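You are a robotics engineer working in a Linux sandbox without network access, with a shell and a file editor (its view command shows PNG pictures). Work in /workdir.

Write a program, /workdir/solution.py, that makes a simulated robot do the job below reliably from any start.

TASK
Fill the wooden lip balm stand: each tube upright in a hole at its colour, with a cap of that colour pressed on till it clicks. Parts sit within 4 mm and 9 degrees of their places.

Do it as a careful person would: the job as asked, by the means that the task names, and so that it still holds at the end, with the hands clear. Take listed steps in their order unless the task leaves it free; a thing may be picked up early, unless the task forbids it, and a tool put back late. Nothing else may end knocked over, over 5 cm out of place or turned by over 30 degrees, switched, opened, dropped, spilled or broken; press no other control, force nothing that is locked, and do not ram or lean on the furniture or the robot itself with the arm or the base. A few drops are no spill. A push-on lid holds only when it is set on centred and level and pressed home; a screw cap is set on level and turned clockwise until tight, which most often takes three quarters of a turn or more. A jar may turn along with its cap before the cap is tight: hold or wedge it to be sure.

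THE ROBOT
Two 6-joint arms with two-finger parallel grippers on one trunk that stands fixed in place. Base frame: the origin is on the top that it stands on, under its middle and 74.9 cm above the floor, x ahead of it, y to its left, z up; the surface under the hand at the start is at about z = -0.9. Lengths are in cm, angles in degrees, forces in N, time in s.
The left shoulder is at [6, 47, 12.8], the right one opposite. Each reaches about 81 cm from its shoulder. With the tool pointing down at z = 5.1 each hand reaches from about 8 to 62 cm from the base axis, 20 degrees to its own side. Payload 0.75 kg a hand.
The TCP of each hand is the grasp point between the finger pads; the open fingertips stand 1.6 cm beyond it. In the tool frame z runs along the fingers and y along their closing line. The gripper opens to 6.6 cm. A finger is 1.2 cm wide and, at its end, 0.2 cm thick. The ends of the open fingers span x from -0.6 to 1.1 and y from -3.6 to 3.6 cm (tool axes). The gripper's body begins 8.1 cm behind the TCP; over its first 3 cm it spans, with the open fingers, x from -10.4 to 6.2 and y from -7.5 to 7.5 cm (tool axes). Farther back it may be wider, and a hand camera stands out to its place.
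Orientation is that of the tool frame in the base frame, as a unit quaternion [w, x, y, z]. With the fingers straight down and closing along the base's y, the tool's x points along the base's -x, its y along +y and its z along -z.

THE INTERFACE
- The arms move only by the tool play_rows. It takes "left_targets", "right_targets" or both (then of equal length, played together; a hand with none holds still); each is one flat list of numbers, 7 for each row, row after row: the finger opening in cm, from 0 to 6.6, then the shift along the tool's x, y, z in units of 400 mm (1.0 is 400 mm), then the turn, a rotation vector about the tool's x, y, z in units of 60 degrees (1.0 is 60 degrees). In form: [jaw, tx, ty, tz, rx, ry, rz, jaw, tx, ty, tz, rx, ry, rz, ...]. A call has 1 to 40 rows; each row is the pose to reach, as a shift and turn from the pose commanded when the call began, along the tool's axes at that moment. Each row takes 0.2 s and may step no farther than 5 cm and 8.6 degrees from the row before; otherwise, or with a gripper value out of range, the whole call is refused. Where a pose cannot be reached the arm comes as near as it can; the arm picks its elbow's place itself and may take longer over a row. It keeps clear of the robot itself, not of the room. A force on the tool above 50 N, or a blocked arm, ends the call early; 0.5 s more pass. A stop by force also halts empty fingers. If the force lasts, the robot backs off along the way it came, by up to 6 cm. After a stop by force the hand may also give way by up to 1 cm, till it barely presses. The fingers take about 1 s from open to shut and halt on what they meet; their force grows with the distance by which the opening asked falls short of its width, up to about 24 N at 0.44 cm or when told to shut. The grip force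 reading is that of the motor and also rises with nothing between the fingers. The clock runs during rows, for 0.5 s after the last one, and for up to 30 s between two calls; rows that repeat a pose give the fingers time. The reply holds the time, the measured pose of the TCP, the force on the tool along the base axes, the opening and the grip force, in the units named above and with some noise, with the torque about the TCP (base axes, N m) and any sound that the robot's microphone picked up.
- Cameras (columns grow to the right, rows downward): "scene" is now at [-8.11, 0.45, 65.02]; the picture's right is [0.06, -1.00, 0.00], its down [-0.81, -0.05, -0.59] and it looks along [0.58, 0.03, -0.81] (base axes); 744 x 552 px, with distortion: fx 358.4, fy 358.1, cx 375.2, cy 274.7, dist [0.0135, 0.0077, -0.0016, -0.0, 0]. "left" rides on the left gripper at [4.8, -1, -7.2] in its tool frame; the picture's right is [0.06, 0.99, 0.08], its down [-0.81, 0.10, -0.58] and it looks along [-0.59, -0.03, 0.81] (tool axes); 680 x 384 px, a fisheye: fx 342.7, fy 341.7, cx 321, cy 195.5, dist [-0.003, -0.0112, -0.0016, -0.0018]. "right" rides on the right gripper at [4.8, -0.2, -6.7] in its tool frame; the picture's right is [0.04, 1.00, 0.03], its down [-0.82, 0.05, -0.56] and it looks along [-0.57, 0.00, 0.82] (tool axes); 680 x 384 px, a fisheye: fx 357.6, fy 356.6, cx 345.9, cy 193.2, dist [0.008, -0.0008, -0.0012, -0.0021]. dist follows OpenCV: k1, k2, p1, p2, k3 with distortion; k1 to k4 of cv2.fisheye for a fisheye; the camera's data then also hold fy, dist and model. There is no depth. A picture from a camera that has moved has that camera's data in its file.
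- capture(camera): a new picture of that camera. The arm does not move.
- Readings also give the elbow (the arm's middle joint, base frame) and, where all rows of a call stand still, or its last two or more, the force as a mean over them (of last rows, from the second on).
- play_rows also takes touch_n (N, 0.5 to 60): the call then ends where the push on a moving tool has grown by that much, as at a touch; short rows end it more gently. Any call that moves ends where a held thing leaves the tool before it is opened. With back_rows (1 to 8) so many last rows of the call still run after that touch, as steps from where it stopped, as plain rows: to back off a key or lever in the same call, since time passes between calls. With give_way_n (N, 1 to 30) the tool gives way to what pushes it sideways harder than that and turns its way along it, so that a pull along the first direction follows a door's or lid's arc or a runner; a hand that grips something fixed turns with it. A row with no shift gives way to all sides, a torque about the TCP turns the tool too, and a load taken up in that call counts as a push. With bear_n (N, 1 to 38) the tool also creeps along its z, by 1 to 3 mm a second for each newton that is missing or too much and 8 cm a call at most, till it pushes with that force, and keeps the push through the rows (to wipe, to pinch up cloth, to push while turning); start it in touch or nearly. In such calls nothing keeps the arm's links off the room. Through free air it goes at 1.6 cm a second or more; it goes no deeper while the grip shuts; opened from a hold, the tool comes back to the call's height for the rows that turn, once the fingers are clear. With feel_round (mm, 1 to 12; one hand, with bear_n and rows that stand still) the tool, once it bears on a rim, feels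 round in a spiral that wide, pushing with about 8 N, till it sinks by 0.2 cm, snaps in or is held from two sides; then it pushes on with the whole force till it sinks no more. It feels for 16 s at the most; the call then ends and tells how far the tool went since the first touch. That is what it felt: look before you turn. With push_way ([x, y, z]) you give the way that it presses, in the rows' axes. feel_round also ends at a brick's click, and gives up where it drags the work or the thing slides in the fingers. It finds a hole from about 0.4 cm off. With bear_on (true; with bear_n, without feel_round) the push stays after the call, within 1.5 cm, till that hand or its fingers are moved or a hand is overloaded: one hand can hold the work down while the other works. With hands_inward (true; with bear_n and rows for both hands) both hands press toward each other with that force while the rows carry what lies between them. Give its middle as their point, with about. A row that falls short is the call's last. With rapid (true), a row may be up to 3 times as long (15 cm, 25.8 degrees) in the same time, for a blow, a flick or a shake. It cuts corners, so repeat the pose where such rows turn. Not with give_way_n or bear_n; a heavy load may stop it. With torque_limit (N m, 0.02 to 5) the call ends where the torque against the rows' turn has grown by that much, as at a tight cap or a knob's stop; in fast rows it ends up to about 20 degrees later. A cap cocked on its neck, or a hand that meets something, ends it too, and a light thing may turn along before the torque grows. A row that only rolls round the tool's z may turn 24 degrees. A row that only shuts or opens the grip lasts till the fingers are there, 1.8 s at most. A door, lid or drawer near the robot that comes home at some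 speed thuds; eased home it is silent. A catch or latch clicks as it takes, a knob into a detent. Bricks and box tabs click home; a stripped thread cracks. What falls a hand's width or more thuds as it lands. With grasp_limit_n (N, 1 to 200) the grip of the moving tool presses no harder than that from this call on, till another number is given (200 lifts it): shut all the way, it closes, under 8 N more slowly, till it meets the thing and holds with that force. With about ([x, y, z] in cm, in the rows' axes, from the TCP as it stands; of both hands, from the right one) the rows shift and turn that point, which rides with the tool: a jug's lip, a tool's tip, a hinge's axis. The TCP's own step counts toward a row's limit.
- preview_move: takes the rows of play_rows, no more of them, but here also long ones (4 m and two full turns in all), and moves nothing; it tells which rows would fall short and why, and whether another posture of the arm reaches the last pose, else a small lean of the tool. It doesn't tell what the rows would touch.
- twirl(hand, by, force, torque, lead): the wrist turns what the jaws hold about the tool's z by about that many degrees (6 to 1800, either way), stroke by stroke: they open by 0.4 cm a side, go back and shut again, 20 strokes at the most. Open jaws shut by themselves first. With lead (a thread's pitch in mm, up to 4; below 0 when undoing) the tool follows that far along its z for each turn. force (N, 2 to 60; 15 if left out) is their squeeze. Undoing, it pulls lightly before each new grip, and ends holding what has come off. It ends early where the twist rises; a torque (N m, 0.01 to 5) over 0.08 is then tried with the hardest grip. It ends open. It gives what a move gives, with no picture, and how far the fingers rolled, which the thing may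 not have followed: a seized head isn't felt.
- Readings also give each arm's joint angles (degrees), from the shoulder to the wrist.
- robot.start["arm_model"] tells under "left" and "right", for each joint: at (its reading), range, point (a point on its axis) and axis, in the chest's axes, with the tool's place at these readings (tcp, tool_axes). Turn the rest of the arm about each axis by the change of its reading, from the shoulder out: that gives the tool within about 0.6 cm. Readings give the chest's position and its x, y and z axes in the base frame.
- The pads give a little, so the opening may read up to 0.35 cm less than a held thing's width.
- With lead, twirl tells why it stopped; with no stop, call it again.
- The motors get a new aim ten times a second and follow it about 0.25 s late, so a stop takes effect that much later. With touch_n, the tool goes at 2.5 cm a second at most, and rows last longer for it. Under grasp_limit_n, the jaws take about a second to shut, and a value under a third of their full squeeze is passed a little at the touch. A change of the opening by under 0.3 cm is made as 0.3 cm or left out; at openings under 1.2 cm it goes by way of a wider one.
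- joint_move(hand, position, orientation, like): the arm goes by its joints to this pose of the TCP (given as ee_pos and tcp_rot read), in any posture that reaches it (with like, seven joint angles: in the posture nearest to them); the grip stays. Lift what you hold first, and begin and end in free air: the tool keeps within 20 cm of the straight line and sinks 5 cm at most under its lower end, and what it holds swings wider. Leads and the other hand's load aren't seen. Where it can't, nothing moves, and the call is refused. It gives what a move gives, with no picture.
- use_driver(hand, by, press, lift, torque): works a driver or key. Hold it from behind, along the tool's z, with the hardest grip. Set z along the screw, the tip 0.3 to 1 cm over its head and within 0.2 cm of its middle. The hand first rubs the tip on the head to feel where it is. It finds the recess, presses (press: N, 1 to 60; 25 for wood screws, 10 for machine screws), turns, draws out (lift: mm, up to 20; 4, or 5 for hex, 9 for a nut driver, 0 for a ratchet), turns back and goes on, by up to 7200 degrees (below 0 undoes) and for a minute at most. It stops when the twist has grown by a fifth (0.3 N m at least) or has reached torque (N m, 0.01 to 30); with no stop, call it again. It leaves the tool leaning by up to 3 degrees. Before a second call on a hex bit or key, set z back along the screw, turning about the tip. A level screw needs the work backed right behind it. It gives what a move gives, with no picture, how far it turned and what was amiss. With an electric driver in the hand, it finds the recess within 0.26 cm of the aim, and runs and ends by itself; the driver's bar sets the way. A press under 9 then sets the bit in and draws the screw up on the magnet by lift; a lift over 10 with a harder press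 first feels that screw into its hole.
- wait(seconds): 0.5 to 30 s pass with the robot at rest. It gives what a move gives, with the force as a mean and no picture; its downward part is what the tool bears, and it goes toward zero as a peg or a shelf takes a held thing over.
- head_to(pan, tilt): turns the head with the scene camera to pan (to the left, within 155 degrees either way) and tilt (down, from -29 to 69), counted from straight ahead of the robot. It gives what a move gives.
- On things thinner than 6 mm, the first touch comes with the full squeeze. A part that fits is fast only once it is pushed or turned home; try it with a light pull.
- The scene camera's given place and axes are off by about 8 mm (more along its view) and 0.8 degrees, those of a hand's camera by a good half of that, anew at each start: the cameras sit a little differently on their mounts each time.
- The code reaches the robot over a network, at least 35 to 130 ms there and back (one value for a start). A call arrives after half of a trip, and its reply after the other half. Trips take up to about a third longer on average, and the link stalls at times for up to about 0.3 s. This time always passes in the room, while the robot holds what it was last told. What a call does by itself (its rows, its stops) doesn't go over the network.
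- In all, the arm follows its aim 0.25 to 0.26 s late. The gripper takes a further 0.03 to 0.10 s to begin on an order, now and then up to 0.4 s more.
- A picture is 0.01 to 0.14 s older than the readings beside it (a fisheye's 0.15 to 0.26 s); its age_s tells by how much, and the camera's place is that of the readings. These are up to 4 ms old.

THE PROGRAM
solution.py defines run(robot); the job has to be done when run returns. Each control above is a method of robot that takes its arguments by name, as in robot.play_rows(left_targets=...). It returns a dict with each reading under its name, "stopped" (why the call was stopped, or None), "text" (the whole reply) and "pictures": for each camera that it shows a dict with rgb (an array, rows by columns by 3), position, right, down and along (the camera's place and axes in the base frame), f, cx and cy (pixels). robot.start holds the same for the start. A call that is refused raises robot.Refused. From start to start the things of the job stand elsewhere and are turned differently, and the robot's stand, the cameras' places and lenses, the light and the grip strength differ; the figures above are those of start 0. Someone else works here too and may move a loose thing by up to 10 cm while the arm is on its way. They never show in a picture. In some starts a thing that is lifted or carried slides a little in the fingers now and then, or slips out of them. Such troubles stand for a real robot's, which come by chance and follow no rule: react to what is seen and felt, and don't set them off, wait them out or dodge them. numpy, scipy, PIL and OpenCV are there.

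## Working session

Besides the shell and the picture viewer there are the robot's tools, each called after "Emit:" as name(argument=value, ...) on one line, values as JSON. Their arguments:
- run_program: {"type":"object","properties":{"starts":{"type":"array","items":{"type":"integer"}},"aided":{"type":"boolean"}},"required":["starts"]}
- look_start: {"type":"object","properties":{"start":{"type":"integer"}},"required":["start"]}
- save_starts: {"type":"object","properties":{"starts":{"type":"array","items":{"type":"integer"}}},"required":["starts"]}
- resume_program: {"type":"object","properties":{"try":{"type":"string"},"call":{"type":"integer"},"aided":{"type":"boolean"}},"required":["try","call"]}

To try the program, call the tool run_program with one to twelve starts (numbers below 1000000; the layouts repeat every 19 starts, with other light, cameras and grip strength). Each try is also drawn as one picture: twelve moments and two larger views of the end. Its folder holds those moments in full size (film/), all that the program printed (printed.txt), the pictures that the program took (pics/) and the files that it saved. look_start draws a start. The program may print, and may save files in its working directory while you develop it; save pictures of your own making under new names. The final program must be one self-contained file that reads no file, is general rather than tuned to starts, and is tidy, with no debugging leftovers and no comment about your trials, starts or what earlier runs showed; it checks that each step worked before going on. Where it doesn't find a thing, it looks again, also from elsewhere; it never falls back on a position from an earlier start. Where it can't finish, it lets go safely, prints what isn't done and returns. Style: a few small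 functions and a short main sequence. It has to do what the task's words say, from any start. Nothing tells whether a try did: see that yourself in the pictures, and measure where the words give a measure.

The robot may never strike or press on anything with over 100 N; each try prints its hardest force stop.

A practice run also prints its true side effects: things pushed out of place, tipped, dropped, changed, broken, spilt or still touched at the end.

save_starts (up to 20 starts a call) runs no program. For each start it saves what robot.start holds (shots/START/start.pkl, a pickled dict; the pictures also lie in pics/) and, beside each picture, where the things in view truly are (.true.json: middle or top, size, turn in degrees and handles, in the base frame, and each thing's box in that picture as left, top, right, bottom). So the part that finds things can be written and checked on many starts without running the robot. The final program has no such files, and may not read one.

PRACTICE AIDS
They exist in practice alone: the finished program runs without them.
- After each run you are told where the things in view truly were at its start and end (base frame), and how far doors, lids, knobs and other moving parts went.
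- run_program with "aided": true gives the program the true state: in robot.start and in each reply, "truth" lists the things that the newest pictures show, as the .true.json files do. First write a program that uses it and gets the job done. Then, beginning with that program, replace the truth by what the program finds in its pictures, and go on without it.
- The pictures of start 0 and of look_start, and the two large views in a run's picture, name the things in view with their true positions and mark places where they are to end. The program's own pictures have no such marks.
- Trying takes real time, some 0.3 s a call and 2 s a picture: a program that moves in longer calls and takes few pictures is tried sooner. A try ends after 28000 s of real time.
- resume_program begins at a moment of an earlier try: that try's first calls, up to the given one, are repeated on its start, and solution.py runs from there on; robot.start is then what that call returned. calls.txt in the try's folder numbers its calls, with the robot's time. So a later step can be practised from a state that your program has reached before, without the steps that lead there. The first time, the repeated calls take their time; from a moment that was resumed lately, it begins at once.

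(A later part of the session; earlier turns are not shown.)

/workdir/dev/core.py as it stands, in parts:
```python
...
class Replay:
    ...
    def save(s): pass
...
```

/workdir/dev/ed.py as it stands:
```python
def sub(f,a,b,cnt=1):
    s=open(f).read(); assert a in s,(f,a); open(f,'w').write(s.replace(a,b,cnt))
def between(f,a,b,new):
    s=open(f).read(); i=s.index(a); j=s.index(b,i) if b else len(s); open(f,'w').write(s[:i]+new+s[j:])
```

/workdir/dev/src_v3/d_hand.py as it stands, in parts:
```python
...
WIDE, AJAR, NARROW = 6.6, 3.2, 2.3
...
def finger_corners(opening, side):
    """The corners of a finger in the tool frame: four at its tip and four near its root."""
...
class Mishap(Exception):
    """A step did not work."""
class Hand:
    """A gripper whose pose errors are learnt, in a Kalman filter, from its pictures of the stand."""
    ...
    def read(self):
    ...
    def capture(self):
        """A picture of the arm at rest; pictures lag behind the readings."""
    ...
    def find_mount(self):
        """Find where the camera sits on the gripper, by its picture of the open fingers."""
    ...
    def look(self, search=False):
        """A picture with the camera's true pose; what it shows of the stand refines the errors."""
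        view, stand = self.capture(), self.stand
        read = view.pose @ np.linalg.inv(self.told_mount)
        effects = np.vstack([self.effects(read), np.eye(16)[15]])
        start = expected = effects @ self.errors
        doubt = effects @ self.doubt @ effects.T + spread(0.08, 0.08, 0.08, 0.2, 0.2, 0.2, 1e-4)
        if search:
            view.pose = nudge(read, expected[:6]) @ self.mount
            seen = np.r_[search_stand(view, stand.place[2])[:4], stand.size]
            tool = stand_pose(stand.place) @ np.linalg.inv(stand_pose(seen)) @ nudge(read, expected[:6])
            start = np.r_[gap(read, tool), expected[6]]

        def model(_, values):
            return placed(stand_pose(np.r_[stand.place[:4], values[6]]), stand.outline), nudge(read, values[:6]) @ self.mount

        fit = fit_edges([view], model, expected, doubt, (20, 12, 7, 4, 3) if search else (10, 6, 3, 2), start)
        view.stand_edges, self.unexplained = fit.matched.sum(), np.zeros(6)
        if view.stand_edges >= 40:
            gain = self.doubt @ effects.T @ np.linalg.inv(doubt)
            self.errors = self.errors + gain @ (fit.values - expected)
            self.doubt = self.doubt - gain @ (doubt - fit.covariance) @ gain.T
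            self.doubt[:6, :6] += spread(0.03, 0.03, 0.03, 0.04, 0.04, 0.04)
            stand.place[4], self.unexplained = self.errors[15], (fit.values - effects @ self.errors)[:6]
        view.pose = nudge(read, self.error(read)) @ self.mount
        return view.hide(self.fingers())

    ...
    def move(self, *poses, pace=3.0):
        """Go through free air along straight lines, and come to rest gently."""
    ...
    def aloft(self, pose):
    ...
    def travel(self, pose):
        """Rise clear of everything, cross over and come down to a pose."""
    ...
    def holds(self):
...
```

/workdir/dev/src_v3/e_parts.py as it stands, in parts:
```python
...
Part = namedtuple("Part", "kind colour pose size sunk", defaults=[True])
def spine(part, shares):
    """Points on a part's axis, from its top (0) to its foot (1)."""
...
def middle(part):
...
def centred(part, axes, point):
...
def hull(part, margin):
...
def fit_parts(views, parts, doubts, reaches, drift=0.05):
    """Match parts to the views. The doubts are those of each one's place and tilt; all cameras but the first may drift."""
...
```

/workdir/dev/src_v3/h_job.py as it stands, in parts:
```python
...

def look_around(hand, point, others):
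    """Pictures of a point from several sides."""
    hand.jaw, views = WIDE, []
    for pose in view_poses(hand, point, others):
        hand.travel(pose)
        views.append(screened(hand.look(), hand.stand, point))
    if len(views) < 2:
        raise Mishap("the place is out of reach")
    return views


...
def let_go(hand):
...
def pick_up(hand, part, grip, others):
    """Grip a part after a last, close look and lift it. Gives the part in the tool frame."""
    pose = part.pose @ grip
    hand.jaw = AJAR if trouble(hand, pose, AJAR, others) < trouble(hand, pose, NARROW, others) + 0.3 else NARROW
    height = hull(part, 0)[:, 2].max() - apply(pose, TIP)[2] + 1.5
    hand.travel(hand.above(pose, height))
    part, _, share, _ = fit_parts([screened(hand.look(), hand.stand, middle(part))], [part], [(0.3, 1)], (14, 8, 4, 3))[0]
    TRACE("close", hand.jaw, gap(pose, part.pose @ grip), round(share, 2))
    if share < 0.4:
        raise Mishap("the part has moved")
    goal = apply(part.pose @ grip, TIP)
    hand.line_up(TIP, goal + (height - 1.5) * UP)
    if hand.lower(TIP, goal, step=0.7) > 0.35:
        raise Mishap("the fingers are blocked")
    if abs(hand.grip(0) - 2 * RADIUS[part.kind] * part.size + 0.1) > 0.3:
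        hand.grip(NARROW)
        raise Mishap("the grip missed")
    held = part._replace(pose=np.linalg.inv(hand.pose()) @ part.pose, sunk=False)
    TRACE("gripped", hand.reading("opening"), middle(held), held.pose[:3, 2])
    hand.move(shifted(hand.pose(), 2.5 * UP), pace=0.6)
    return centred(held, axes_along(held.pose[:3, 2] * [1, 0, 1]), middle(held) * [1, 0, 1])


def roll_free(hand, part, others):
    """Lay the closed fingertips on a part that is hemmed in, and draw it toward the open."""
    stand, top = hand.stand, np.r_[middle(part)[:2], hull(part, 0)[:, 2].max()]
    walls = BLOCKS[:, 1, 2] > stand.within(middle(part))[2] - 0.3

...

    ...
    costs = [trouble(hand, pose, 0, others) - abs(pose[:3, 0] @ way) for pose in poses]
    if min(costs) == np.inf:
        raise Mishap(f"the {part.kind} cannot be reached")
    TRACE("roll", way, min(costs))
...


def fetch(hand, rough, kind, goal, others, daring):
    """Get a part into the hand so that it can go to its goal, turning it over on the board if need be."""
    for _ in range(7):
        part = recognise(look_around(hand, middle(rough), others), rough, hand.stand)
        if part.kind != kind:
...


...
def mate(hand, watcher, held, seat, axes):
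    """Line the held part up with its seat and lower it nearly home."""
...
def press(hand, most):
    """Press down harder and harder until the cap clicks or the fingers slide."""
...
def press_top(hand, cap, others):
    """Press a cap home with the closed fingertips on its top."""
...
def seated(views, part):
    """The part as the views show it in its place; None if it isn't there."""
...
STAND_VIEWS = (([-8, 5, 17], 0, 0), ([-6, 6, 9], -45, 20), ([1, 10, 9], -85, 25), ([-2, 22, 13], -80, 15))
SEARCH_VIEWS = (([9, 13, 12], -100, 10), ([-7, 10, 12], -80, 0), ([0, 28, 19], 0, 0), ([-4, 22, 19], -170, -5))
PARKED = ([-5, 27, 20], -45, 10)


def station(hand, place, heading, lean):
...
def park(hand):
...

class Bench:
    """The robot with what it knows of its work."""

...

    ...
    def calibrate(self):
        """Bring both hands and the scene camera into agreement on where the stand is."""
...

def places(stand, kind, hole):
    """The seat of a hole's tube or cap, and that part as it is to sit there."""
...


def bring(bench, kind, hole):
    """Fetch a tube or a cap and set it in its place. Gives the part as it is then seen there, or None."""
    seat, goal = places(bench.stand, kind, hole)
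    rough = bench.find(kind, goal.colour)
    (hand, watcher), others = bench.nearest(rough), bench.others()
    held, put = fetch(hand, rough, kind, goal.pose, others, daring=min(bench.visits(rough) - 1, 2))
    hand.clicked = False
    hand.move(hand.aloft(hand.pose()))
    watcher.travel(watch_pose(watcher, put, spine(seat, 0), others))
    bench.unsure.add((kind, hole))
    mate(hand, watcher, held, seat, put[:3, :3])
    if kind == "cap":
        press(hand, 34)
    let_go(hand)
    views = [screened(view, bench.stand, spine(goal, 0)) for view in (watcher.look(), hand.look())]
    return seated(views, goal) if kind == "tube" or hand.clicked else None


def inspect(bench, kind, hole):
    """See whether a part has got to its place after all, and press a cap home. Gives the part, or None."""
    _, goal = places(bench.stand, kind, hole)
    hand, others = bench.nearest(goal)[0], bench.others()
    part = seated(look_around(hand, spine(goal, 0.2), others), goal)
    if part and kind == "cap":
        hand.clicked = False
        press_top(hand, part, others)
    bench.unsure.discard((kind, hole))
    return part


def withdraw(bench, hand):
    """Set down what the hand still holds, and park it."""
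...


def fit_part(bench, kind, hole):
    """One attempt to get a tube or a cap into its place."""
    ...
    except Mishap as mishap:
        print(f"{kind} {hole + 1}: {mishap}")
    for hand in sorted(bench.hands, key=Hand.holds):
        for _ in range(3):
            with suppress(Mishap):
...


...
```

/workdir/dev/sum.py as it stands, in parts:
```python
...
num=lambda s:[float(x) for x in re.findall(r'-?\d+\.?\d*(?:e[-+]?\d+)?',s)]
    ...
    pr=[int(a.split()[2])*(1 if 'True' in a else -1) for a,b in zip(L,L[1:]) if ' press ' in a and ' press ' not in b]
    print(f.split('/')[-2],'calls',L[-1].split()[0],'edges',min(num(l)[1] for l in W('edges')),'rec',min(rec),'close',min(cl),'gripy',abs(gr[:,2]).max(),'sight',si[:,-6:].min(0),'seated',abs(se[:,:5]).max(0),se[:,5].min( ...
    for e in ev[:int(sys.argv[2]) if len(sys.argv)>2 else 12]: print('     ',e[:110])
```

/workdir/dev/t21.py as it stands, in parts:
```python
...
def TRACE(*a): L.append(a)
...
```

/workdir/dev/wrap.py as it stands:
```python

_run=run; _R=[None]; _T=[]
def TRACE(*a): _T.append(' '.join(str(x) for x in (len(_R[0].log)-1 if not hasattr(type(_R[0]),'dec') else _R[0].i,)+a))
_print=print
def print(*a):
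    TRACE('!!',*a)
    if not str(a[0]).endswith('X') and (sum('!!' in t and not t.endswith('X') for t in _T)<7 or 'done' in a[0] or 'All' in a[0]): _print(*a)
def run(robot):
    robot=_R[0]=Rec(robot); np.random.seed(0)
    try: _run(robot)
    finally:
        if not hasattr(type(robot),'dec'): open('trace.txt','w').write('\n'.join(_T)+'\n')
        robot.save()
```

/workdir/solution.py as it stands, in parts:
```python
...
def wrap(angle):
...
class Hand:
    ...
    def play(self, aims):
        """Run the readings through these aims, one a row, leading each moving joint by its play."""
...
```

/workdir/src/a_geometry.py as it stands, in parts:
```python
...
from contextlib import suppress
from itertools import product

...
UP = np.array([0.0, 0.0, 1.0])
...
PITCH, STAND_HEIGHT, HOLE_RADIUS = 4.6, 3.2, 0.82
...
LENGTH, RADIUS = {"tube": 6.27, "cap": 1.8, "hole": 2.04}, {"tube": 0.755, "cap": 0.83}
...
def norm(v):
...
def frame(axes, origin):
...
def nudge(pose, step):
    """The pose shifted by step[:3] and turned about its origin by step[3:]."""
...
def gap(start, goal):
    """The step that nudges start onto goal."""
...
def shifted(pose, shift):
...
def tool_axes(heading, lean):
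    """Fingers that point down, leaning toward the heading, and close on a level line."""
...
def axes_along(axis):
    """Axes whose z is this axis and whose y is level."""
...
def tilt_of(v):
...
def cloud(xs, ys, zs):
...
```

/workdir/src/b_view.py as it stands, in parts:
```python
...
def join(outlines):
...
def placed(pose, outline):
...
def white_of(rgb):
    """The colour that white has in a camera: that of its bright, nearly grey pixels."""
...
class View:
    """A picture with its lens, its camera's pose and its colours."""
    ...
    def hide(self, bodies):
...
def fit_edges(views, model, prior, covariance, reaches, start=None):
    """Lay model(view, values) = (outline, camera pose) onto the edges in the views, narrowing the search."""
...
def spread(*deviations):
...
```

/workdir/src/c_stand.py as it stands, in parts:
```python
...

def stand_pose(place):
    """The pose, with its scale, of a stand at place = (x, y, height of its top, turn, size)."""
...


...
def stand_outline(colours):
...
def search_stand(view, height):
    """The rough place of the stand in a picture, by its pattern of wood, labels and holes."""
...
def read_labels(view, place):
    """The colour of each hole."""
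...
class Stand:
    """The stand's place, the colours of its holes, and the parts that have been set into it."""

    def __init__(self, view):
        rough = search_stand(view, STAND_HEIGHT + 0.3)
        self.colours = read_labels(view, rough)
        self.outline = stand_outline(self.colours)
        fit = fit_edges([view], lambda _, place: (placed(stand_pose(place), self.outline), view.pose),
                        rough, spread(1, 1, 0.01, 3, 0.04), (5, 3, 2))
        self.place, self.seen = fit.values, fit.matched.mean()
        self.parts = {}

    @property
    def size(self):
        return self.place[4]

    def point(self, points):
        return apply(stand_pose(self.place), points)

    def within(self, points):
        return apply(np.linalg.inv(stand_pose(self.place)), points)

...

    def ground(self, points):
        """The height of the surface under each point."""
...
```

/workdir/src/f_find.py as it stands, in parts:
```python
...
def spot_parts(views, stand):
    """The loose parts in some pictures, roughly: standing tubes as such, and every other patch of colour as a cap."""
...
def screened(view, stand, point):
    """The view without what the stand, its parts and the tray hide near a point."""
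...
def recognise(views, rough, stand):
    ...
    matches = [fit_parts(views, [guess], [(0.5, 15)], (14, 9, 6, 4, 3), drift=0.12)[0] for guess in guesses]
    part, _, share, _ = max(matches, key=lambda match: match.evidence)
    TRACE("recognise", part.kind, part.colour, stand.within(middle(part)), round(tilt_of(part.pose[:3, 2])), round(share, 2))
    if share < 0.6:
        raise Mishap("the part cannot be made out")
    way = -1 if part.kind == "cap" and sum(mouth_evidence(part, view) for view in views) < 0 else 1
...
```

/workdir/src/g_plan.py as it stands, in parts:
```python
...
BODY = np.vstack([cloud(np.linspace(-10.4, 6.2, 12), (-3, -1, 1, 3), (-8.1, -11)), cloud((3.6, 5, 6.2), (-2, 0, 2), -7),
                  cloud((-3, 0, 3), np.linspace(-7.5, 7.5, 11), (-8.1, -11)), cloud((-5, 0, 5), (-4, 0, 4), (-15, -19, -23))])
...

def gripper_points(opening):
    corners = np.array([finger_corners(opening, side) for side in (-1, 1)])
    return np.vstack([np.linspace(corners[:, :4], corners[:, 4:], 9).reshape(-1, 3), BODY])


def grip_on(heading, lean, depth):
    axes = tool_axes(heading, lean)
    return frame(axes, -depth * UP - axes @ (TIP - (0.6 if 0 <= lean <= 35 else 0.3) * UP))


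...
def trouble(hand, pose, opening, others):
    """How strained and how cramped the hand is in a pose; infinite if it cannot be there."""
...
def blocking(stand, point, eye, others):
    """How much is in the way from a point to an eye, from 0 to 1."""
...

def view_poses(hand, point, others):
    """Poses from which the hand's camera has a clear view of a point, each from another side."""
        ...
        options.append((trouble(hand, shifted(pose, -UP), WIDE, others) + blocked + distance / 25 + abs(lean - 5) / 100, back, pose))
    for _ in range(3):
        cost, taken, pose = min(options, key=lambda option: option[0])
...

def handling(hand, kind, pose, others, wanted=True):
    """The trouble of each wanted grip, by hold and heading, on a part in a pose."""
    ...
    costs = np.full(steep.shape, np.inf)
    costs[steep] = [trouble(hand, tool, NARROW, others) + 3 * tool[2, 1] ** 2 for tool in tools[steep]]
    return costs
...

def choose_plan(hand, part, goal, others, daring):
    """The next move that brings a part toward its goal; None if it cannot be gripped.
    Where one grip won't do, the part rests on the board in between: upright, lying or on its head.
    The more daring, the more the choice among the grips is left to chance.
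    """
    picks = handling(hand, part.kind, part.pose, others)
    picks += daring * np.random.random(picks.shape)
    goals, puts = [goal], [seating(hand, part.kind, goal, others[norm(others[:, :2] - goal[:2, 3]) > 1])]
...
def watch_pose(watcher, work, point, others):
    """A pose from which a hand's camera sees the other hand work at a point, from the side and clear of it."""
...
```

```bash
cd /workdir && python3 dev/sum.py 013 0 | sed 's/.*press/press/' ; cat > /tmp/p3.py <<'E'
exec(open('/workdir/dev/ed.py').read())
between('src/c_stand.py','''    def __init__(self, view):
        rough''','    @property','''    def __init__(self, view):
        self.place, self.parts = search_stand(view, STAND_HEIGHT + 0.3), {}
        self.colours = read_labels(view, self.place)
        self.outline = stand_outline(self.colours)

    def locate(self, view, size_doubt=1e-4):
        """Find the stand anew, for its board lies loose on the table. Gives the number of edge points seen."""
        view.hide(hull(part, 0.15) for part in self.parts.values())
        fits = [fit_edges([view], lambda _, place: (placed(stand_pose(place), self.outline), view.pose),
                          rough, spread(1, 1, 1e-3, 3, size_doubt), (5, 3, 2))
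                for rough in (self.place, np.r_[search_stand(view, self.place[2])[:4], self.size])]
        fit = max(fits, key=lambda fit: fit.matched.sum())
        if fit.matched.sum() >= ENOUGH_EDGES:
            motion, self.place = stand_pose(fit.values) @ np.linalg.inv(stand_pose(self.place)), fit.values
            self.parts = {key: part._replace(pose=motion @ part.pose) for key, part in self.parts.items()}
        return fit.matched.sum()

''')
sub('src/c_stand.py','def stand_pose(place):','''ENOUGH_EDGES = 40


def stand_pose(place):''')
sub('src/d_hand.py','view.stand_edges >= 40','view.stand_edges >= ENOUGH_EDGES')
sub('src/a_geometry.py','from itertools','from functools import cache\nfrom itertools')
between('src/g_plan.py','def gripper_points(','def grip_on(','''@cache
def gripper_points(opening):
    """Points on the gripper's body, and round the room that its fingers need to close on a part."""
    fingers = np.array([finger_corners(width, side) for width in (min(opening, 1.7), opening + 0.5) for side in (-1, 1)])
    ribs = np.linspace(fingers[:, :4], 1.25 * fingers[:, 4:] - 0.25 * fingers[:, :4], 16)
    return np.vstack([np.linspace(ribs[:, :, :2], ribs[:, :, 2:], 4).reshape(-1, 3), BODY])


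''')
between('src/g_plan.py','def view_poses(','    for _ in range(3):','''def view_poses(hand, point, others, daring):
    """Poses from which the hand's camera has a clear view of a point, each from another side."""
    options, poses = [], []
    for heading, lean, distance in cloud(range(-180, 180, 20), (-28, -15, 0, 15, 25), (16, 21)):
        axes = tool_axes(heading, lean)
        back = -axes @ hand.mount[:3, 2]
        pose = frame(axes, point + distance * back - axes @ hand.mount[:3, 3])
        cost = trouble(hand, shifted(pose, -2 * UP), WIDE, others) + 1.5 * blocking(hand.stand, point, point + back, others)
        options.append((cost + distance / 25 + abs(lean - 5) / 100 + 0.3 * daring * np.random.random(), back, pose))
''')
sub('src/g_plan.py','def handling(hand, kind, pose, others, wanted=True):','def handling(hand, kind, pose, others, wanted=True, opening=NARROW):')
sub('src/g_plan.py','trouble(hand, tool, NARROW, others) + 3','trouble(hand, tool, opening, others) + 3')
sub('src/g_plan.py','''    The more daring, the more the choice among the grips is left to chance.
    """
    picks = handling(hand, part.kind, part.pose, others)
    picks += daring * np.random.random(picks.shape)''','''    After failures the grip is to have more room, and its choice is left more to chance.
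    """
    picks = handling(hand, part.kind, part.pose, others, opening=NARROW + 0.4 * (failures % 3))
    picks += min(failures, 2) * np.random.random(picks.shape)''')
sub('src/g_plan.py','def choose_plan(hand, part, goal, others, daring):','def choose_plan(hand, part, goal, others, failures):')
sub('src/g_plan.py','def view_poses(hand, point, others, daring):','def view_poses(hand, point, others, failures):')
sub('src/g_plan.py','0.3 * daring * np.random.random()','0.3 * min(failures, 2) * np.random.random()')
sub('src/f_find.py','''    part, _, share, _ = max(matches, key=lambda match: match.evidence)
''','''    part, _, share, _ = max(matches, key=lambda match: -np.inf if stand.holds(middle(match.part)) else match.evidence)
''')
sub('src/f_find.py','    if share < 0.6:\n','    if share < 0.55 or stand.holds(middle(part)):\n')
sub('src/c_stand.py','    def ground(self','''    def holds(self, point):
        """Whether a point lies in one of the parts that have been set."""
        return any(norm(spine(part, np.linspace(0, 0.9, 8)) - point).min() < 0.8 for part in self.parts.values())

    def ground(self''')
f='src/h_job.py'
sub(f,'def look_around(hand, point, others):','def look_around(hand, point, others, failures=0):')
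sub(f,'view_poses(hand, point, others):','view_poses(hand, point, others, failures):')
sub(f,'''    part, _, share, _ = fit_parts([screened(hand.look(), hand.stand, middle(part))], [part], [(0.3, 1)], (14, 8, 4, 3))[0]
    TRACE("close", hand.jaw, gap(pose, part.pose @ grip), round(share, 2))
    if share < 0.4:''','''    part, _, _, evidence = fit_parts([screened(hand.look(), hand.stand, middle(part))], [part], [(0.3, 1)], (14, 8, 4, 3))[0]
    TRACE("close", hand.jaw, gap(pose, part.pose @ grip), evidence)
    if evidence < -8:''')
sub(f,'''    stand, top = hand.stand, np.r_[middle(part)[:2], hull(part, 0)[:, 2].max()]
''','''    stand, top = hand.stand, np.r_[middle(part)[:2], middle(part)[2] + RADIUS[part.kind]]
''')
sub(f,'''    if min(costs) == np.inf:
        raise Mishap(f"the {part.kind} cannot be reached")''','''    if min(costs) == np.inf or np.ptp(hull(part, 0)[:, 2]) > 5:
        raise Mishap(f"the {part.kind} cannot be reached")''')
sub(f,'def fetch(hand, rough, kind, goal, others, daring):','def fetch(hand, rough, kind, goal, others, failures):')
sub(f,'look_around(hand, middle(rough), others), rough','look_around(hand, middle(rough), others, failures), rough')
sub(f,'choose_plan(hand, part, goal, others, daring)','choose_plan(hand, part, goal, others, failures)')
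between(f,'SEARCH_VIEWS =','PARKED','''SEARCH_VIEWS = (([-2, 4, 13], 180, -20), ([-2, 14, 15], -140, -10), ([-7, 10, 12], -80, 0), ([0, 28, 19], 0, 0))
''')
between(f,'class Bench:','def places(','''def calibrate(hand):
    """Learn where a hand and its camera truly are from its views of the stand."""
    seen = 0
    for where in 2 * STAND_VIEWS:
        hand.move(station(hand, *where))
        if seen or hand.find_mount():
            seen += hand.look(search=not seen).stand_edges >= ENOUGH_EDGES
        if seen == len(STAND_VIEWS):
            return park(hand)
    raise Mishap(f"the {hand.side} hand's camera does not find the stand")


class Bench:
    """The robot with what it knows of its work."""

    def __init__(self, robot):
        self.robot, self.white = robot, white_of(robot.start["pictures"]["scene"]["rgb"])
        self.camera_error, self.visited, self.unsure, self.clicked = np.zeros(6), [], set(), set()
        self.stand = self.find_stand()
        left, right = self.hands = [Hand(robot, side, self.stand) for side in ("left", "right")]
        park(left)
        calibrate(right)
        calibrate(left)
        view, outline = self.scene(), placed(stand_pose(self.stand.place), self.stand.outline)
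        self.camera_error = fit_edges([view], lambda _, step: (outline, nudge(view.pose, step)),
                                      np.zeros(6), spread(1.5, 1, 1.5, 0.6, 0.6, 0.6), (4, 3, 2)).values
        self.loose = self.at_first = spot_parts([self.scene()], self.stand)

    def scene(self):
        view = View(self.robot.capture(camera="scene")["pictures"]["scene"], self.white)
        view.pose = nudge(view.pose, self.camera_error)
        return view

    def find_stand(self):
        for pan, tilt in ((0, 60), (15, 50), (-15, 50), (0, 55)):
            view = self.scene()
            stand = Stand(view)
            if stand.locate(view, size_doubt=0.04) > 3 * ENOUGH_EDGES:
                return stand
            self.robot.head_to(pan=pan, tilt=tilt)
        raise Mishap("the stand is not in sight")

    def survey(self):
        self.overview = self.scene()
        self.stand.locate(self.overview)
        self.loose = spot_parts([self.overview], self.stand)
        TRACE("loose", "".join(p.colour[0].upper() if p.kind == "tube" else p.colour[0] for p in self.loose), self.stand.place)

    def search(self):
        """The loose parts as the scene camera and both hands, from several places, see them."""
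        views = [self.overview]
        for hand in self.hands:
            hand.jaw = WIDE
            for where in SEARCH_VIEWS:
                hand.travel(station(hand, *where))
                views.append(hand.look())
            park(hand)
        return spot_parts(views, self.stand)

    def visits(self, kind, part):
        return sum(norm(middle(part) - point) < 2 and wanted == (kind, part.colour) for wanted, point in self.visited)

    def find(self, kind, colour):
        """The loose part that is most likely of this kind and colour. What has fallen onto the stand is taken first."""
        def rank(part):
            x, y, _ = self.stand.within(middle(part))
            astray = any(first.kind == part.kind != kind and norm(middle(part) - middle(first)) < 1 for first in self.at_first)
            return self.visits(kind, part) + 0.3 * (part.kind != kind) + 9 * astray - 0.6 * (abs(x) < 6 and abs(y) < 11)

        due = sum(label == colour and (kind, hole) not in self.stand.parts for hole, label in enumerate(self.stand.colours))
        parts = [part for part in self.loose if part.colour == colour]
        if sum(rank(part) < 1.35 for part in parts) < due:
            parts += [part for part in self.search() if part.colour == colour]
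        if not parts:
            raise Mishap(f"no loose {colour} {kind} is in sight")
        found = min(parts, key=rank)
        TRACE("found", found.kind, self.stand.within(middle(found)), [round(float(rank(p)), 1) for p in parts])
        self.visited.append(((kind, colour), middle(found)))
        # A fallen tube may have been spotted as several caps.
        reach = 3.5 if (kind, found.kind) == ("tube", "cap") else 1.5
        self.loose = [part for part in self.loose if part.colour != colour or norm(middle(part) - middle(found)) > reach]
        return found

    def others(self):
        """Points along the axes of all parts but the one last found."""
        return np.reshape([spine(part, np.linspace(0.08, 0.9, 7) if part.kind == "tube" else np.linspace(0.25, 0.5, 7))
                           for part in self.loose + list(self.stand.parts.values())], (-1, 3))

    def nearest(self, part, failures=0):
        """The two hands, first the one on a part's side; on the stand they take turns after two failures each."""
        y = self.stand.within(middle(part))[1]
        return self.hands[::1 if (y > 0) != (abs(y) < 7 and failures % 4 > 1) else -1]


''')
between(f,'def bring(',"def withdraw(",'''def bring(bench, kind, hole):
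    """Fetch a tube or a cap and set it in its place. Gives the part as it is then seen there, or None."""
    seat, goal = places(bench.stand, kind, hole)
    rough = bench.find(kind, goal.colour)
    failures, others = bench.visits(kind, rough) - 1, bench.others()
    hand, watcher = bench.nearest(rough, failures)
    held, put = fetch(hand, rough, kind, goal.pose, others, failures)
    hand.move(hand.aloft(hand.pose()))
    watcher.travel(watch_pose(watcher, put, spine(seat, 0), others))
    bench.unsure.add((kind, hole))
    mate(hand, watcher, held, seat, put[:3, :3])
    if kind == "cap":
        press(hand, 34)
    let_go(hand)
    return seated([screened(view, bench.stand, spine(goal, 0)) for view in (watcher.look(), hand.look())], goal)


def inspect(bench, kind, hole):
    """See whether a part has got to its place after all, and press a cap that has not clicked. Gives the part, or None."""
    _, goal = places(bench.stand, kind, hole)
    hand, others = bench.nearest(goal)[0], bench.others()
    part = seated(look_around(hand, spine(goal, 0.2), others), goal)
    if part is None:
        bench.unsure.discard((kind, hole))
    elif kind == "cap" and hole not in bench.clicked:
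        press_top(hand, part, others)
    return part


''')
between(f,'def fit_part(',None,'''def clear_hands(bench):
    for hand in sorted(bench.hands, key=Hand.holds):
        for _ in range(3):
            with suppress(Mishap):
                withdraw(bench, hand)
                break


def attempt(bench, kind, hole):
    """One attempt to get a tube or a cap into its place. It counts if the part is seen there, and a cap has clicked."""
    TRACE("=====", kind, hole)
    bench.survey()
    try:
        part = (inspect if (kind, hole) in bench.unsure else bring)(bench, kind, hole)
    except Mishap as mishap:
        part = print(f"{kind} {hole + 1}: {mishap}")
    clear_hands(bench)
    for hand in bench.hands:
        if hand.clicked and kind == "cap":
            bench.clicked.add(hole)
        hand.clicked = False
    if part and (kind == "tube" or hole in bench.clicked):
        bench.stand.parts[kind, hole] = part


def run(robot):
    try:
        bench = Bench(robot)
    except Mishap as mishap:
        print(f"Nothing is done: {mishap}.")
        return
    stand = bench.stand
    for kind, _, hole, _ in product(("tube", "cap"), range(ROUNDS), range(8), range(ATTEMPTS)):
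        if (kind, hole) not in stand.parts and (kind == "tube" or ("tube", hole) in stand.parts):
            attempt(bench, kind, hole)
    missing = [f"{kind} {hole + 1}" for kind, hole in product(("tube", "cap"), range(8)) if (kind, hole) not in stand.parts]
    print("Not done: " + ", ".join(missing) if missing else "All eight tubes are in the stand and capped.")
''')
sub(f,'''        part = print(f"{kind} {hole + 1}: {mishap}")
''','''        print(f"{kind} {hole + 1}: {mishap}")
        part = None
''')
sub(f,'PARKED = ([-5, 27, 20], -45, 10)\n','PARKED = ([-5, 27, 20], -45, 10)\nROUNDS, ATTEMPTS = 3, 5\n')
E
python3 /tmp/p3.py; cat dev/t24.py; cat dev/t21.py
```

```text
press [18, -6, 14, 14, 26, 26, -6, 22]
press [30, 26, 22, 26, -6, 26, 26, 30]
press [-6, 22, 18, 30, 14, 18, -6, 22]
press [18, -6, 22, 22, 22, 18, -6, 18, 18, 26]
press [-18, 22, 22, 22, -18, 22, -22, 26, -6, 26, -30, 26]
press [10, 18, 18, 6, 18, 10, -6, 10]
press [18, -6, 18, 10, 10, 18, 14, 14]
press [10, 6, 6, 6, 10, 6, 10]
press [-26, 26, -6, 26, -26, 22, -30, 26, -26, 26, -6, 26, -22, 22]
press [10, 14, 6, 10, 14, -6, 10, -6, 10]
exec(open('/workdir/dev/data.py').read())
R=pickle.load(open('/workdir/dev/recog.pkl','rb'))
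def chain(b,p,rough):
    st=b.stand; hand=b.nearest(p)[0]; others=b.others(rough); out=[]
    hole=[h for h in range(8) if ('tube',h) not in st.parts][np.random.randint(5)]
    goal=frame(np.eye(3),st.point(HOLES[hole]+(4.23 if p.kind=='tube' else 4.75)*UP))
    for _ in range(6):
        t0=time.time(); plan=choose_plan(hand,p,goal,others,0)
        if plan is None: out.append('NONE'); break
        pk=p.pose@plan.pick; tl=lambda T: round(np.degrees(np.arcsin(-T[2,0])))
        out.append(f"[{tl(pk)} r{round(np.degrees(np.arcsin(pk[2,1])))} c{trouble(hand,pk,NARROW,others):.1f} > {tl(plan.put)} {'seat' if plan.goal is goal else round(tilt_of(plan.goal[:3,2]))} {time.time()-t0:.1f}s]")
        if plan.goal is goal: break
        p=p._replace(pose=plan.goal)
    return ' '.join(out)
if __name__=='__main__':
  for n,d,st,V in samples(only=[int(a) for a in sys.argv[1:]]):
    b=Bench(d['r']); b.stand=st; b.loose=d['loose']
    for h in b.hands: h.stand=st
    p=Part(*R[n]); print(n,p.kind,st.within(middle(p)).round(1),round(tilt_of(p.pose[:3,2])),round(heading_of(p.pose[:3,2])-st.place[3]),chain(b,p,p))
exec(open('/workdir/dev/data.py').read())
L=[]
def TRACE(*a): L.append(a)
ims={'tube':[],'cap':[]}; R={}
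for n,d,st,V in samples(only=[int(a) for a in sys.argv[1:]]):
    col={22:'lime',46:'rose'}.get(n,d['colour']); t=d['truth']; t0=time.time(); L.clear()
    rough=centred(Part('cap',col,None,st.size),np.eye(3),d['point'])
    try: p=recognise([screened(v,st,d["point"]) for v in V],rough,st)
    except Mishap as m: print(n,d['kind'],m,L); continue
    r=[a for a in L if a[0]=='recognise'][0]; R[n]=tuple(p)
    print(n,d['kind'],'' if p.kind==d['kind'] else 'WRONG',t['tilt'],round(tilt_of(p.pose[:3,2])),round(wrap(heading_of(p.pose[:3,2])-t['yaw'])),'h',round(middle(p)[2]-st.ground(middle(p)),2),r[5],[(float(a[1]),round(float(a[2]),2)) for a in L if a[0]=='hollow' and a[1]>.2],round(time.time()-t0,1))
    row=[]
    for v in V:
        im=show(v,[p],130,130,str(n)); row.append(im)
    ims[d['kind']].append(np.hstack(row))
if ims['tube']: tile(ims['tube'],4)
if ims['cap']: tile(ims['cap'],4,'/workdir/v/b.png')
if len(sys.argv)==1: pickle.dump(R,open('/workdir/dev/recog.pkl','wb'))
```

```bash
cd /workdir && cat > dev/t34.py <<'E'
exec(open('/workdir/dev/core.py').read())
r=Replay('012_start0'); p=r.start['pictures']['scene']; v=View(p,white_of(p['rgb'])); st=Stand(v); print(st.locate(v,.04),st.place)
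H=[Hand(r,s,st) for s in('left','right')]; rng=np.random.default_rng(1)
b=Bench.__new__(Bench); b.stand=st; b.hands=H
TR=[[x,y,.35] for y in (17.75,22.5,27.3,32.1) for x in(-3.35,2.45)]
mk=lambda kind,p,way=UP: centred(Part(kind,'rose',None,st.size),axes_along(np.array(way,float)),st.point(p))
def fill(nt,nc):
    st.parts={}
    for k,n in(('tube',nt),('cap',nc)):
        for h in range(n): st.parts[k,h]=places(st,k,h)[1]
def chain(p,hole,f=0):
    hand=b.nearest(p,f)[0]; others=b.others(); out=[]; goal=places(st,p.kind,hole)[1].pose
    for _ in range(6):
        t0=time.time(); plan=choose_plan(hand,p,goal,others,f)
        if plan is None: out.append('NONE'); break
        pk=p.pose@plan.pick; tl=lambda T: round(np.degrees(np.arcsin(-T[2,0])))
        out.append(f"[{tl(pk)} r{round(np.degrees(np.arcsin(pk[2,1])))} c{trouble(hand,pk,NARROW,others):.1f}>{tl(plan.put)} c{trouble(hand,plan.put,NARROW,others[norm(others[:,:2]-goal[:2,3])>1]):.1f} {'seat' if plan.goal is goal else round(tilt_of(plan.goal[:3,2]))} {time.time()-t0:.0f}s]")
        if plan.goal is goal: break
        p=p._replace(pose=plan.goal)
    return ' '.join(out)
if __name__=='__main__':
    for h in range(8):
        fill(h,0); b.loose=[mk('tube',q) for k,q in enumerate(TR) if k!=h]; print('tube',h,chain(mk('tube',TR[h]),h))
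    for h in range(8):
        fill(8,h); b.loose=[]; print('cap',h,chain(mk('cap',[rng.uniform(-8,14),rng.uniform(-36,-12),-2.3]),h))
    for y in (11,11.6,12.1,12.6,13.2,13.8,14.3):
        fill(3,0); b.loose=[mk('tube',q) for q in TR[:5]]; print('gap',y,chain(mk('tube',[0,y,-2.45],[1,0,0]),3))
E
python3 dev/t34.py
```

```text
289 [33.19 -0.62  3.5   6.59  0.99]
tube 0 [15 r0 c0.0>15 c0.0 seat 2s]
tube 1 [15 r0 c0.0>15 c0.1 seat 1s]
tube 2 [15 r0 c0.0>15 c0.0 seat 1s]
tube 3 [15 r0 c0.0>15 c0.1 seat 1s]
tube 4 [25 r0 c0.1>25 c0.1 seat 1s]
tube 5 [25 r0 c0.1>25 c0.1 seat 1s]
tube 6 [25 r0 c0.1>25 c0.3 seat 2s]
tube 7 [35 r0 c0.1>35 c0.4 seat 1s]
cap 0 [25 r0 c0.1>25 c0.1 seat 1s]
cap 1 [30 r0 c0.2>30 c0.1 seat 1s]
cap 2 [20 r0 c0.1>20 c0.0 seat 1s]
cap 3 [25 r0 c0.1>25 c0.1 seat 1s]
cap 4 [15 r0 c0.1>15 c0.0 seat 1s]
cap 5 [20 r0 c0.1>20 c0.0 seat 1s]
cap 6 [15 r0 c0.1>15 c0.0 seat 1s]
cap 7 [15 r0 c0.1>15 c0.0 seat 1s]
gap 11 NONE
gap 11.6 NONE
gap 12.1 NONE
gap 12.6 [5 r0 c1.3>5 c0.2 90 14s] [-45 r0 c0.7>45 c1.1 seat 1s]
gap 13.2 [5 r0 c1.3>5 c0.2 90 13s] [-45 r0 c0.7>45 c1.1 seat 1s]
gap 13.8 NONE
gap 14.3 NONE
```

```bash
cd /workdir && cat > dev/e12.py <<'E'

# dev harness: half of the parts are dropped once, at a random moment of lift or travel
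_main=run; _pick=pick_up; _mate=mate
def run(robot):
    global pick_up,mate
    rng=np.random.default_rng(int(abs(robot.start['left_ee_pos'][0])*1000)); S=dict(n=None,hand=None,fresh=True); play=robot.play_rows
    def pick_up(hand,*a):
        held=_pick(hand,*a)
        if S['fresh'] and rng.random()<.5: S.update(n=int(rng.integers(0,21)),hand=hand)
        S['fresh']=False
        return held
    def mate(*a):
        _mate(*a); S['fresh']=True
    def rows(**kw):
        k=list(kw)[0]
        if S['n'] is None or not k.startswith(S['hand'].side): return play(**kw)
        R=np.reshape(kw[k],(-1,7)); n=S['n']
        if R[0,0]>0: S['n']=None; return play(**kw)
        if n>=len(R): S['n']-=len(R); return play(**kw)
        R=np.vstack([R,R[-1],R[-1]])[:min(n+3,40)]; R[n:,0]=2.3; S['n']=None; S['hand'].jaw=2.3; TRACE('event',n)
        return dict(play(**{k:R.ravel().tolist()}),stopped='X')
    robot.play_rows=rows
    _main(robot)
E
python3 - <<'E'
exec(open('/workdir/dev/ed.py').read())
sub('/workdir/dev/wrap.py','def run(robot):','''_V=[]
def _hook(cls,name):
    import sys
    f=getattr(cls,name)
    def w(self,*a,**k):
        v=f(self,*a,**k); st=getattr(self,'stand',None)
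        if st: _V.append(dict(i=len(_R[0].log)-1,side=getattr(self,'side','scene'),by=sys._getframe(1).f_code.co_name,pose=v.pose.copy(),hidden=np.packbits(v.hidden>0),place=st.place.copy(),parts={k:tuple(p) for k,p in st.parts.items()},mount=getattr(self,'mount',None),edges=getattr(v,'stand_edges',0),errors=getattr(self,'errors',0)))
        return v
    setattr(cls,name,w)
_hook(Hand,'look'); _hook(Bench,'scene')
def run(robot):''')
sub('/workdir/dev/wrap.py',"'\\n')\n        robot.save()","'\\n'); _pk.dump(_V,open('views.pkl','wb'))\n        robot.save()")
sub('/workdir/dev/sum.py',"'edges',min(num(l)[1] for l in W('edges')),","")
E
cat dev/wrap.py | tail -7; cat src/*.py dev/e12.py dev/rec.py dev/wrap.py > solution.py; python3 -m pyflakes solution.py 2>&1 | head; python3 - <<'E'
exec(open('/workdir/dev/core.py').read())
for f in sorted(glob.glob('/workdir/shots/*/start.pkl')):
    p=pickle.load(open(f,'rb'))['pictures']['scene']; v=View(p,white_of(p['rgb'])); st=Stand(v); print(f.split('/')[-2],st.locate(v,.04),end='; ')
E
python3 dev/t21.py | awk '{print $1,$2,$3,$4,$5,$6,$7,$8}' | paste - - - | column -t | cut -c1-170; df -h /workdir | tail -1
```

```text
_hook(Hand,'look'); _hook(Bench,'scene')
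def run(robot):
    robot=_R[0]=Rec(robot); np.random.seed(0)
    try: _run(robot)
    finally:
        if not hasattr(type(robot),'dec'): open('trace.txt','w').write('\n'.join(_T)+'\n'); _pk.dump(_V,open('views.pkl','wb'))
        robot.save()
python3.13: No module named pyflakes
0 289; 1 290; 2 286; 3 286; 4 280; 5 315; 6 307; 7 276; /dev/vda        252G  7.9G   74G  10% /bash: column: command not found
```

```bash
cd /workdir && python3 dev/t21.py > /tmp/t21.txt; wc -l /tmp/t21.txt; awk '{d=$3-$4; if (d<0) d=-d; if ($3 !~ /^[0-9]+$/ || d>8 || $8<0.75) print}' /tmp/t21.txt | cut -c1-150
```

```text
57 /tmp/t21.txt
56 tube  90 91 91 h 0.89 0.73 [] 2.0
```

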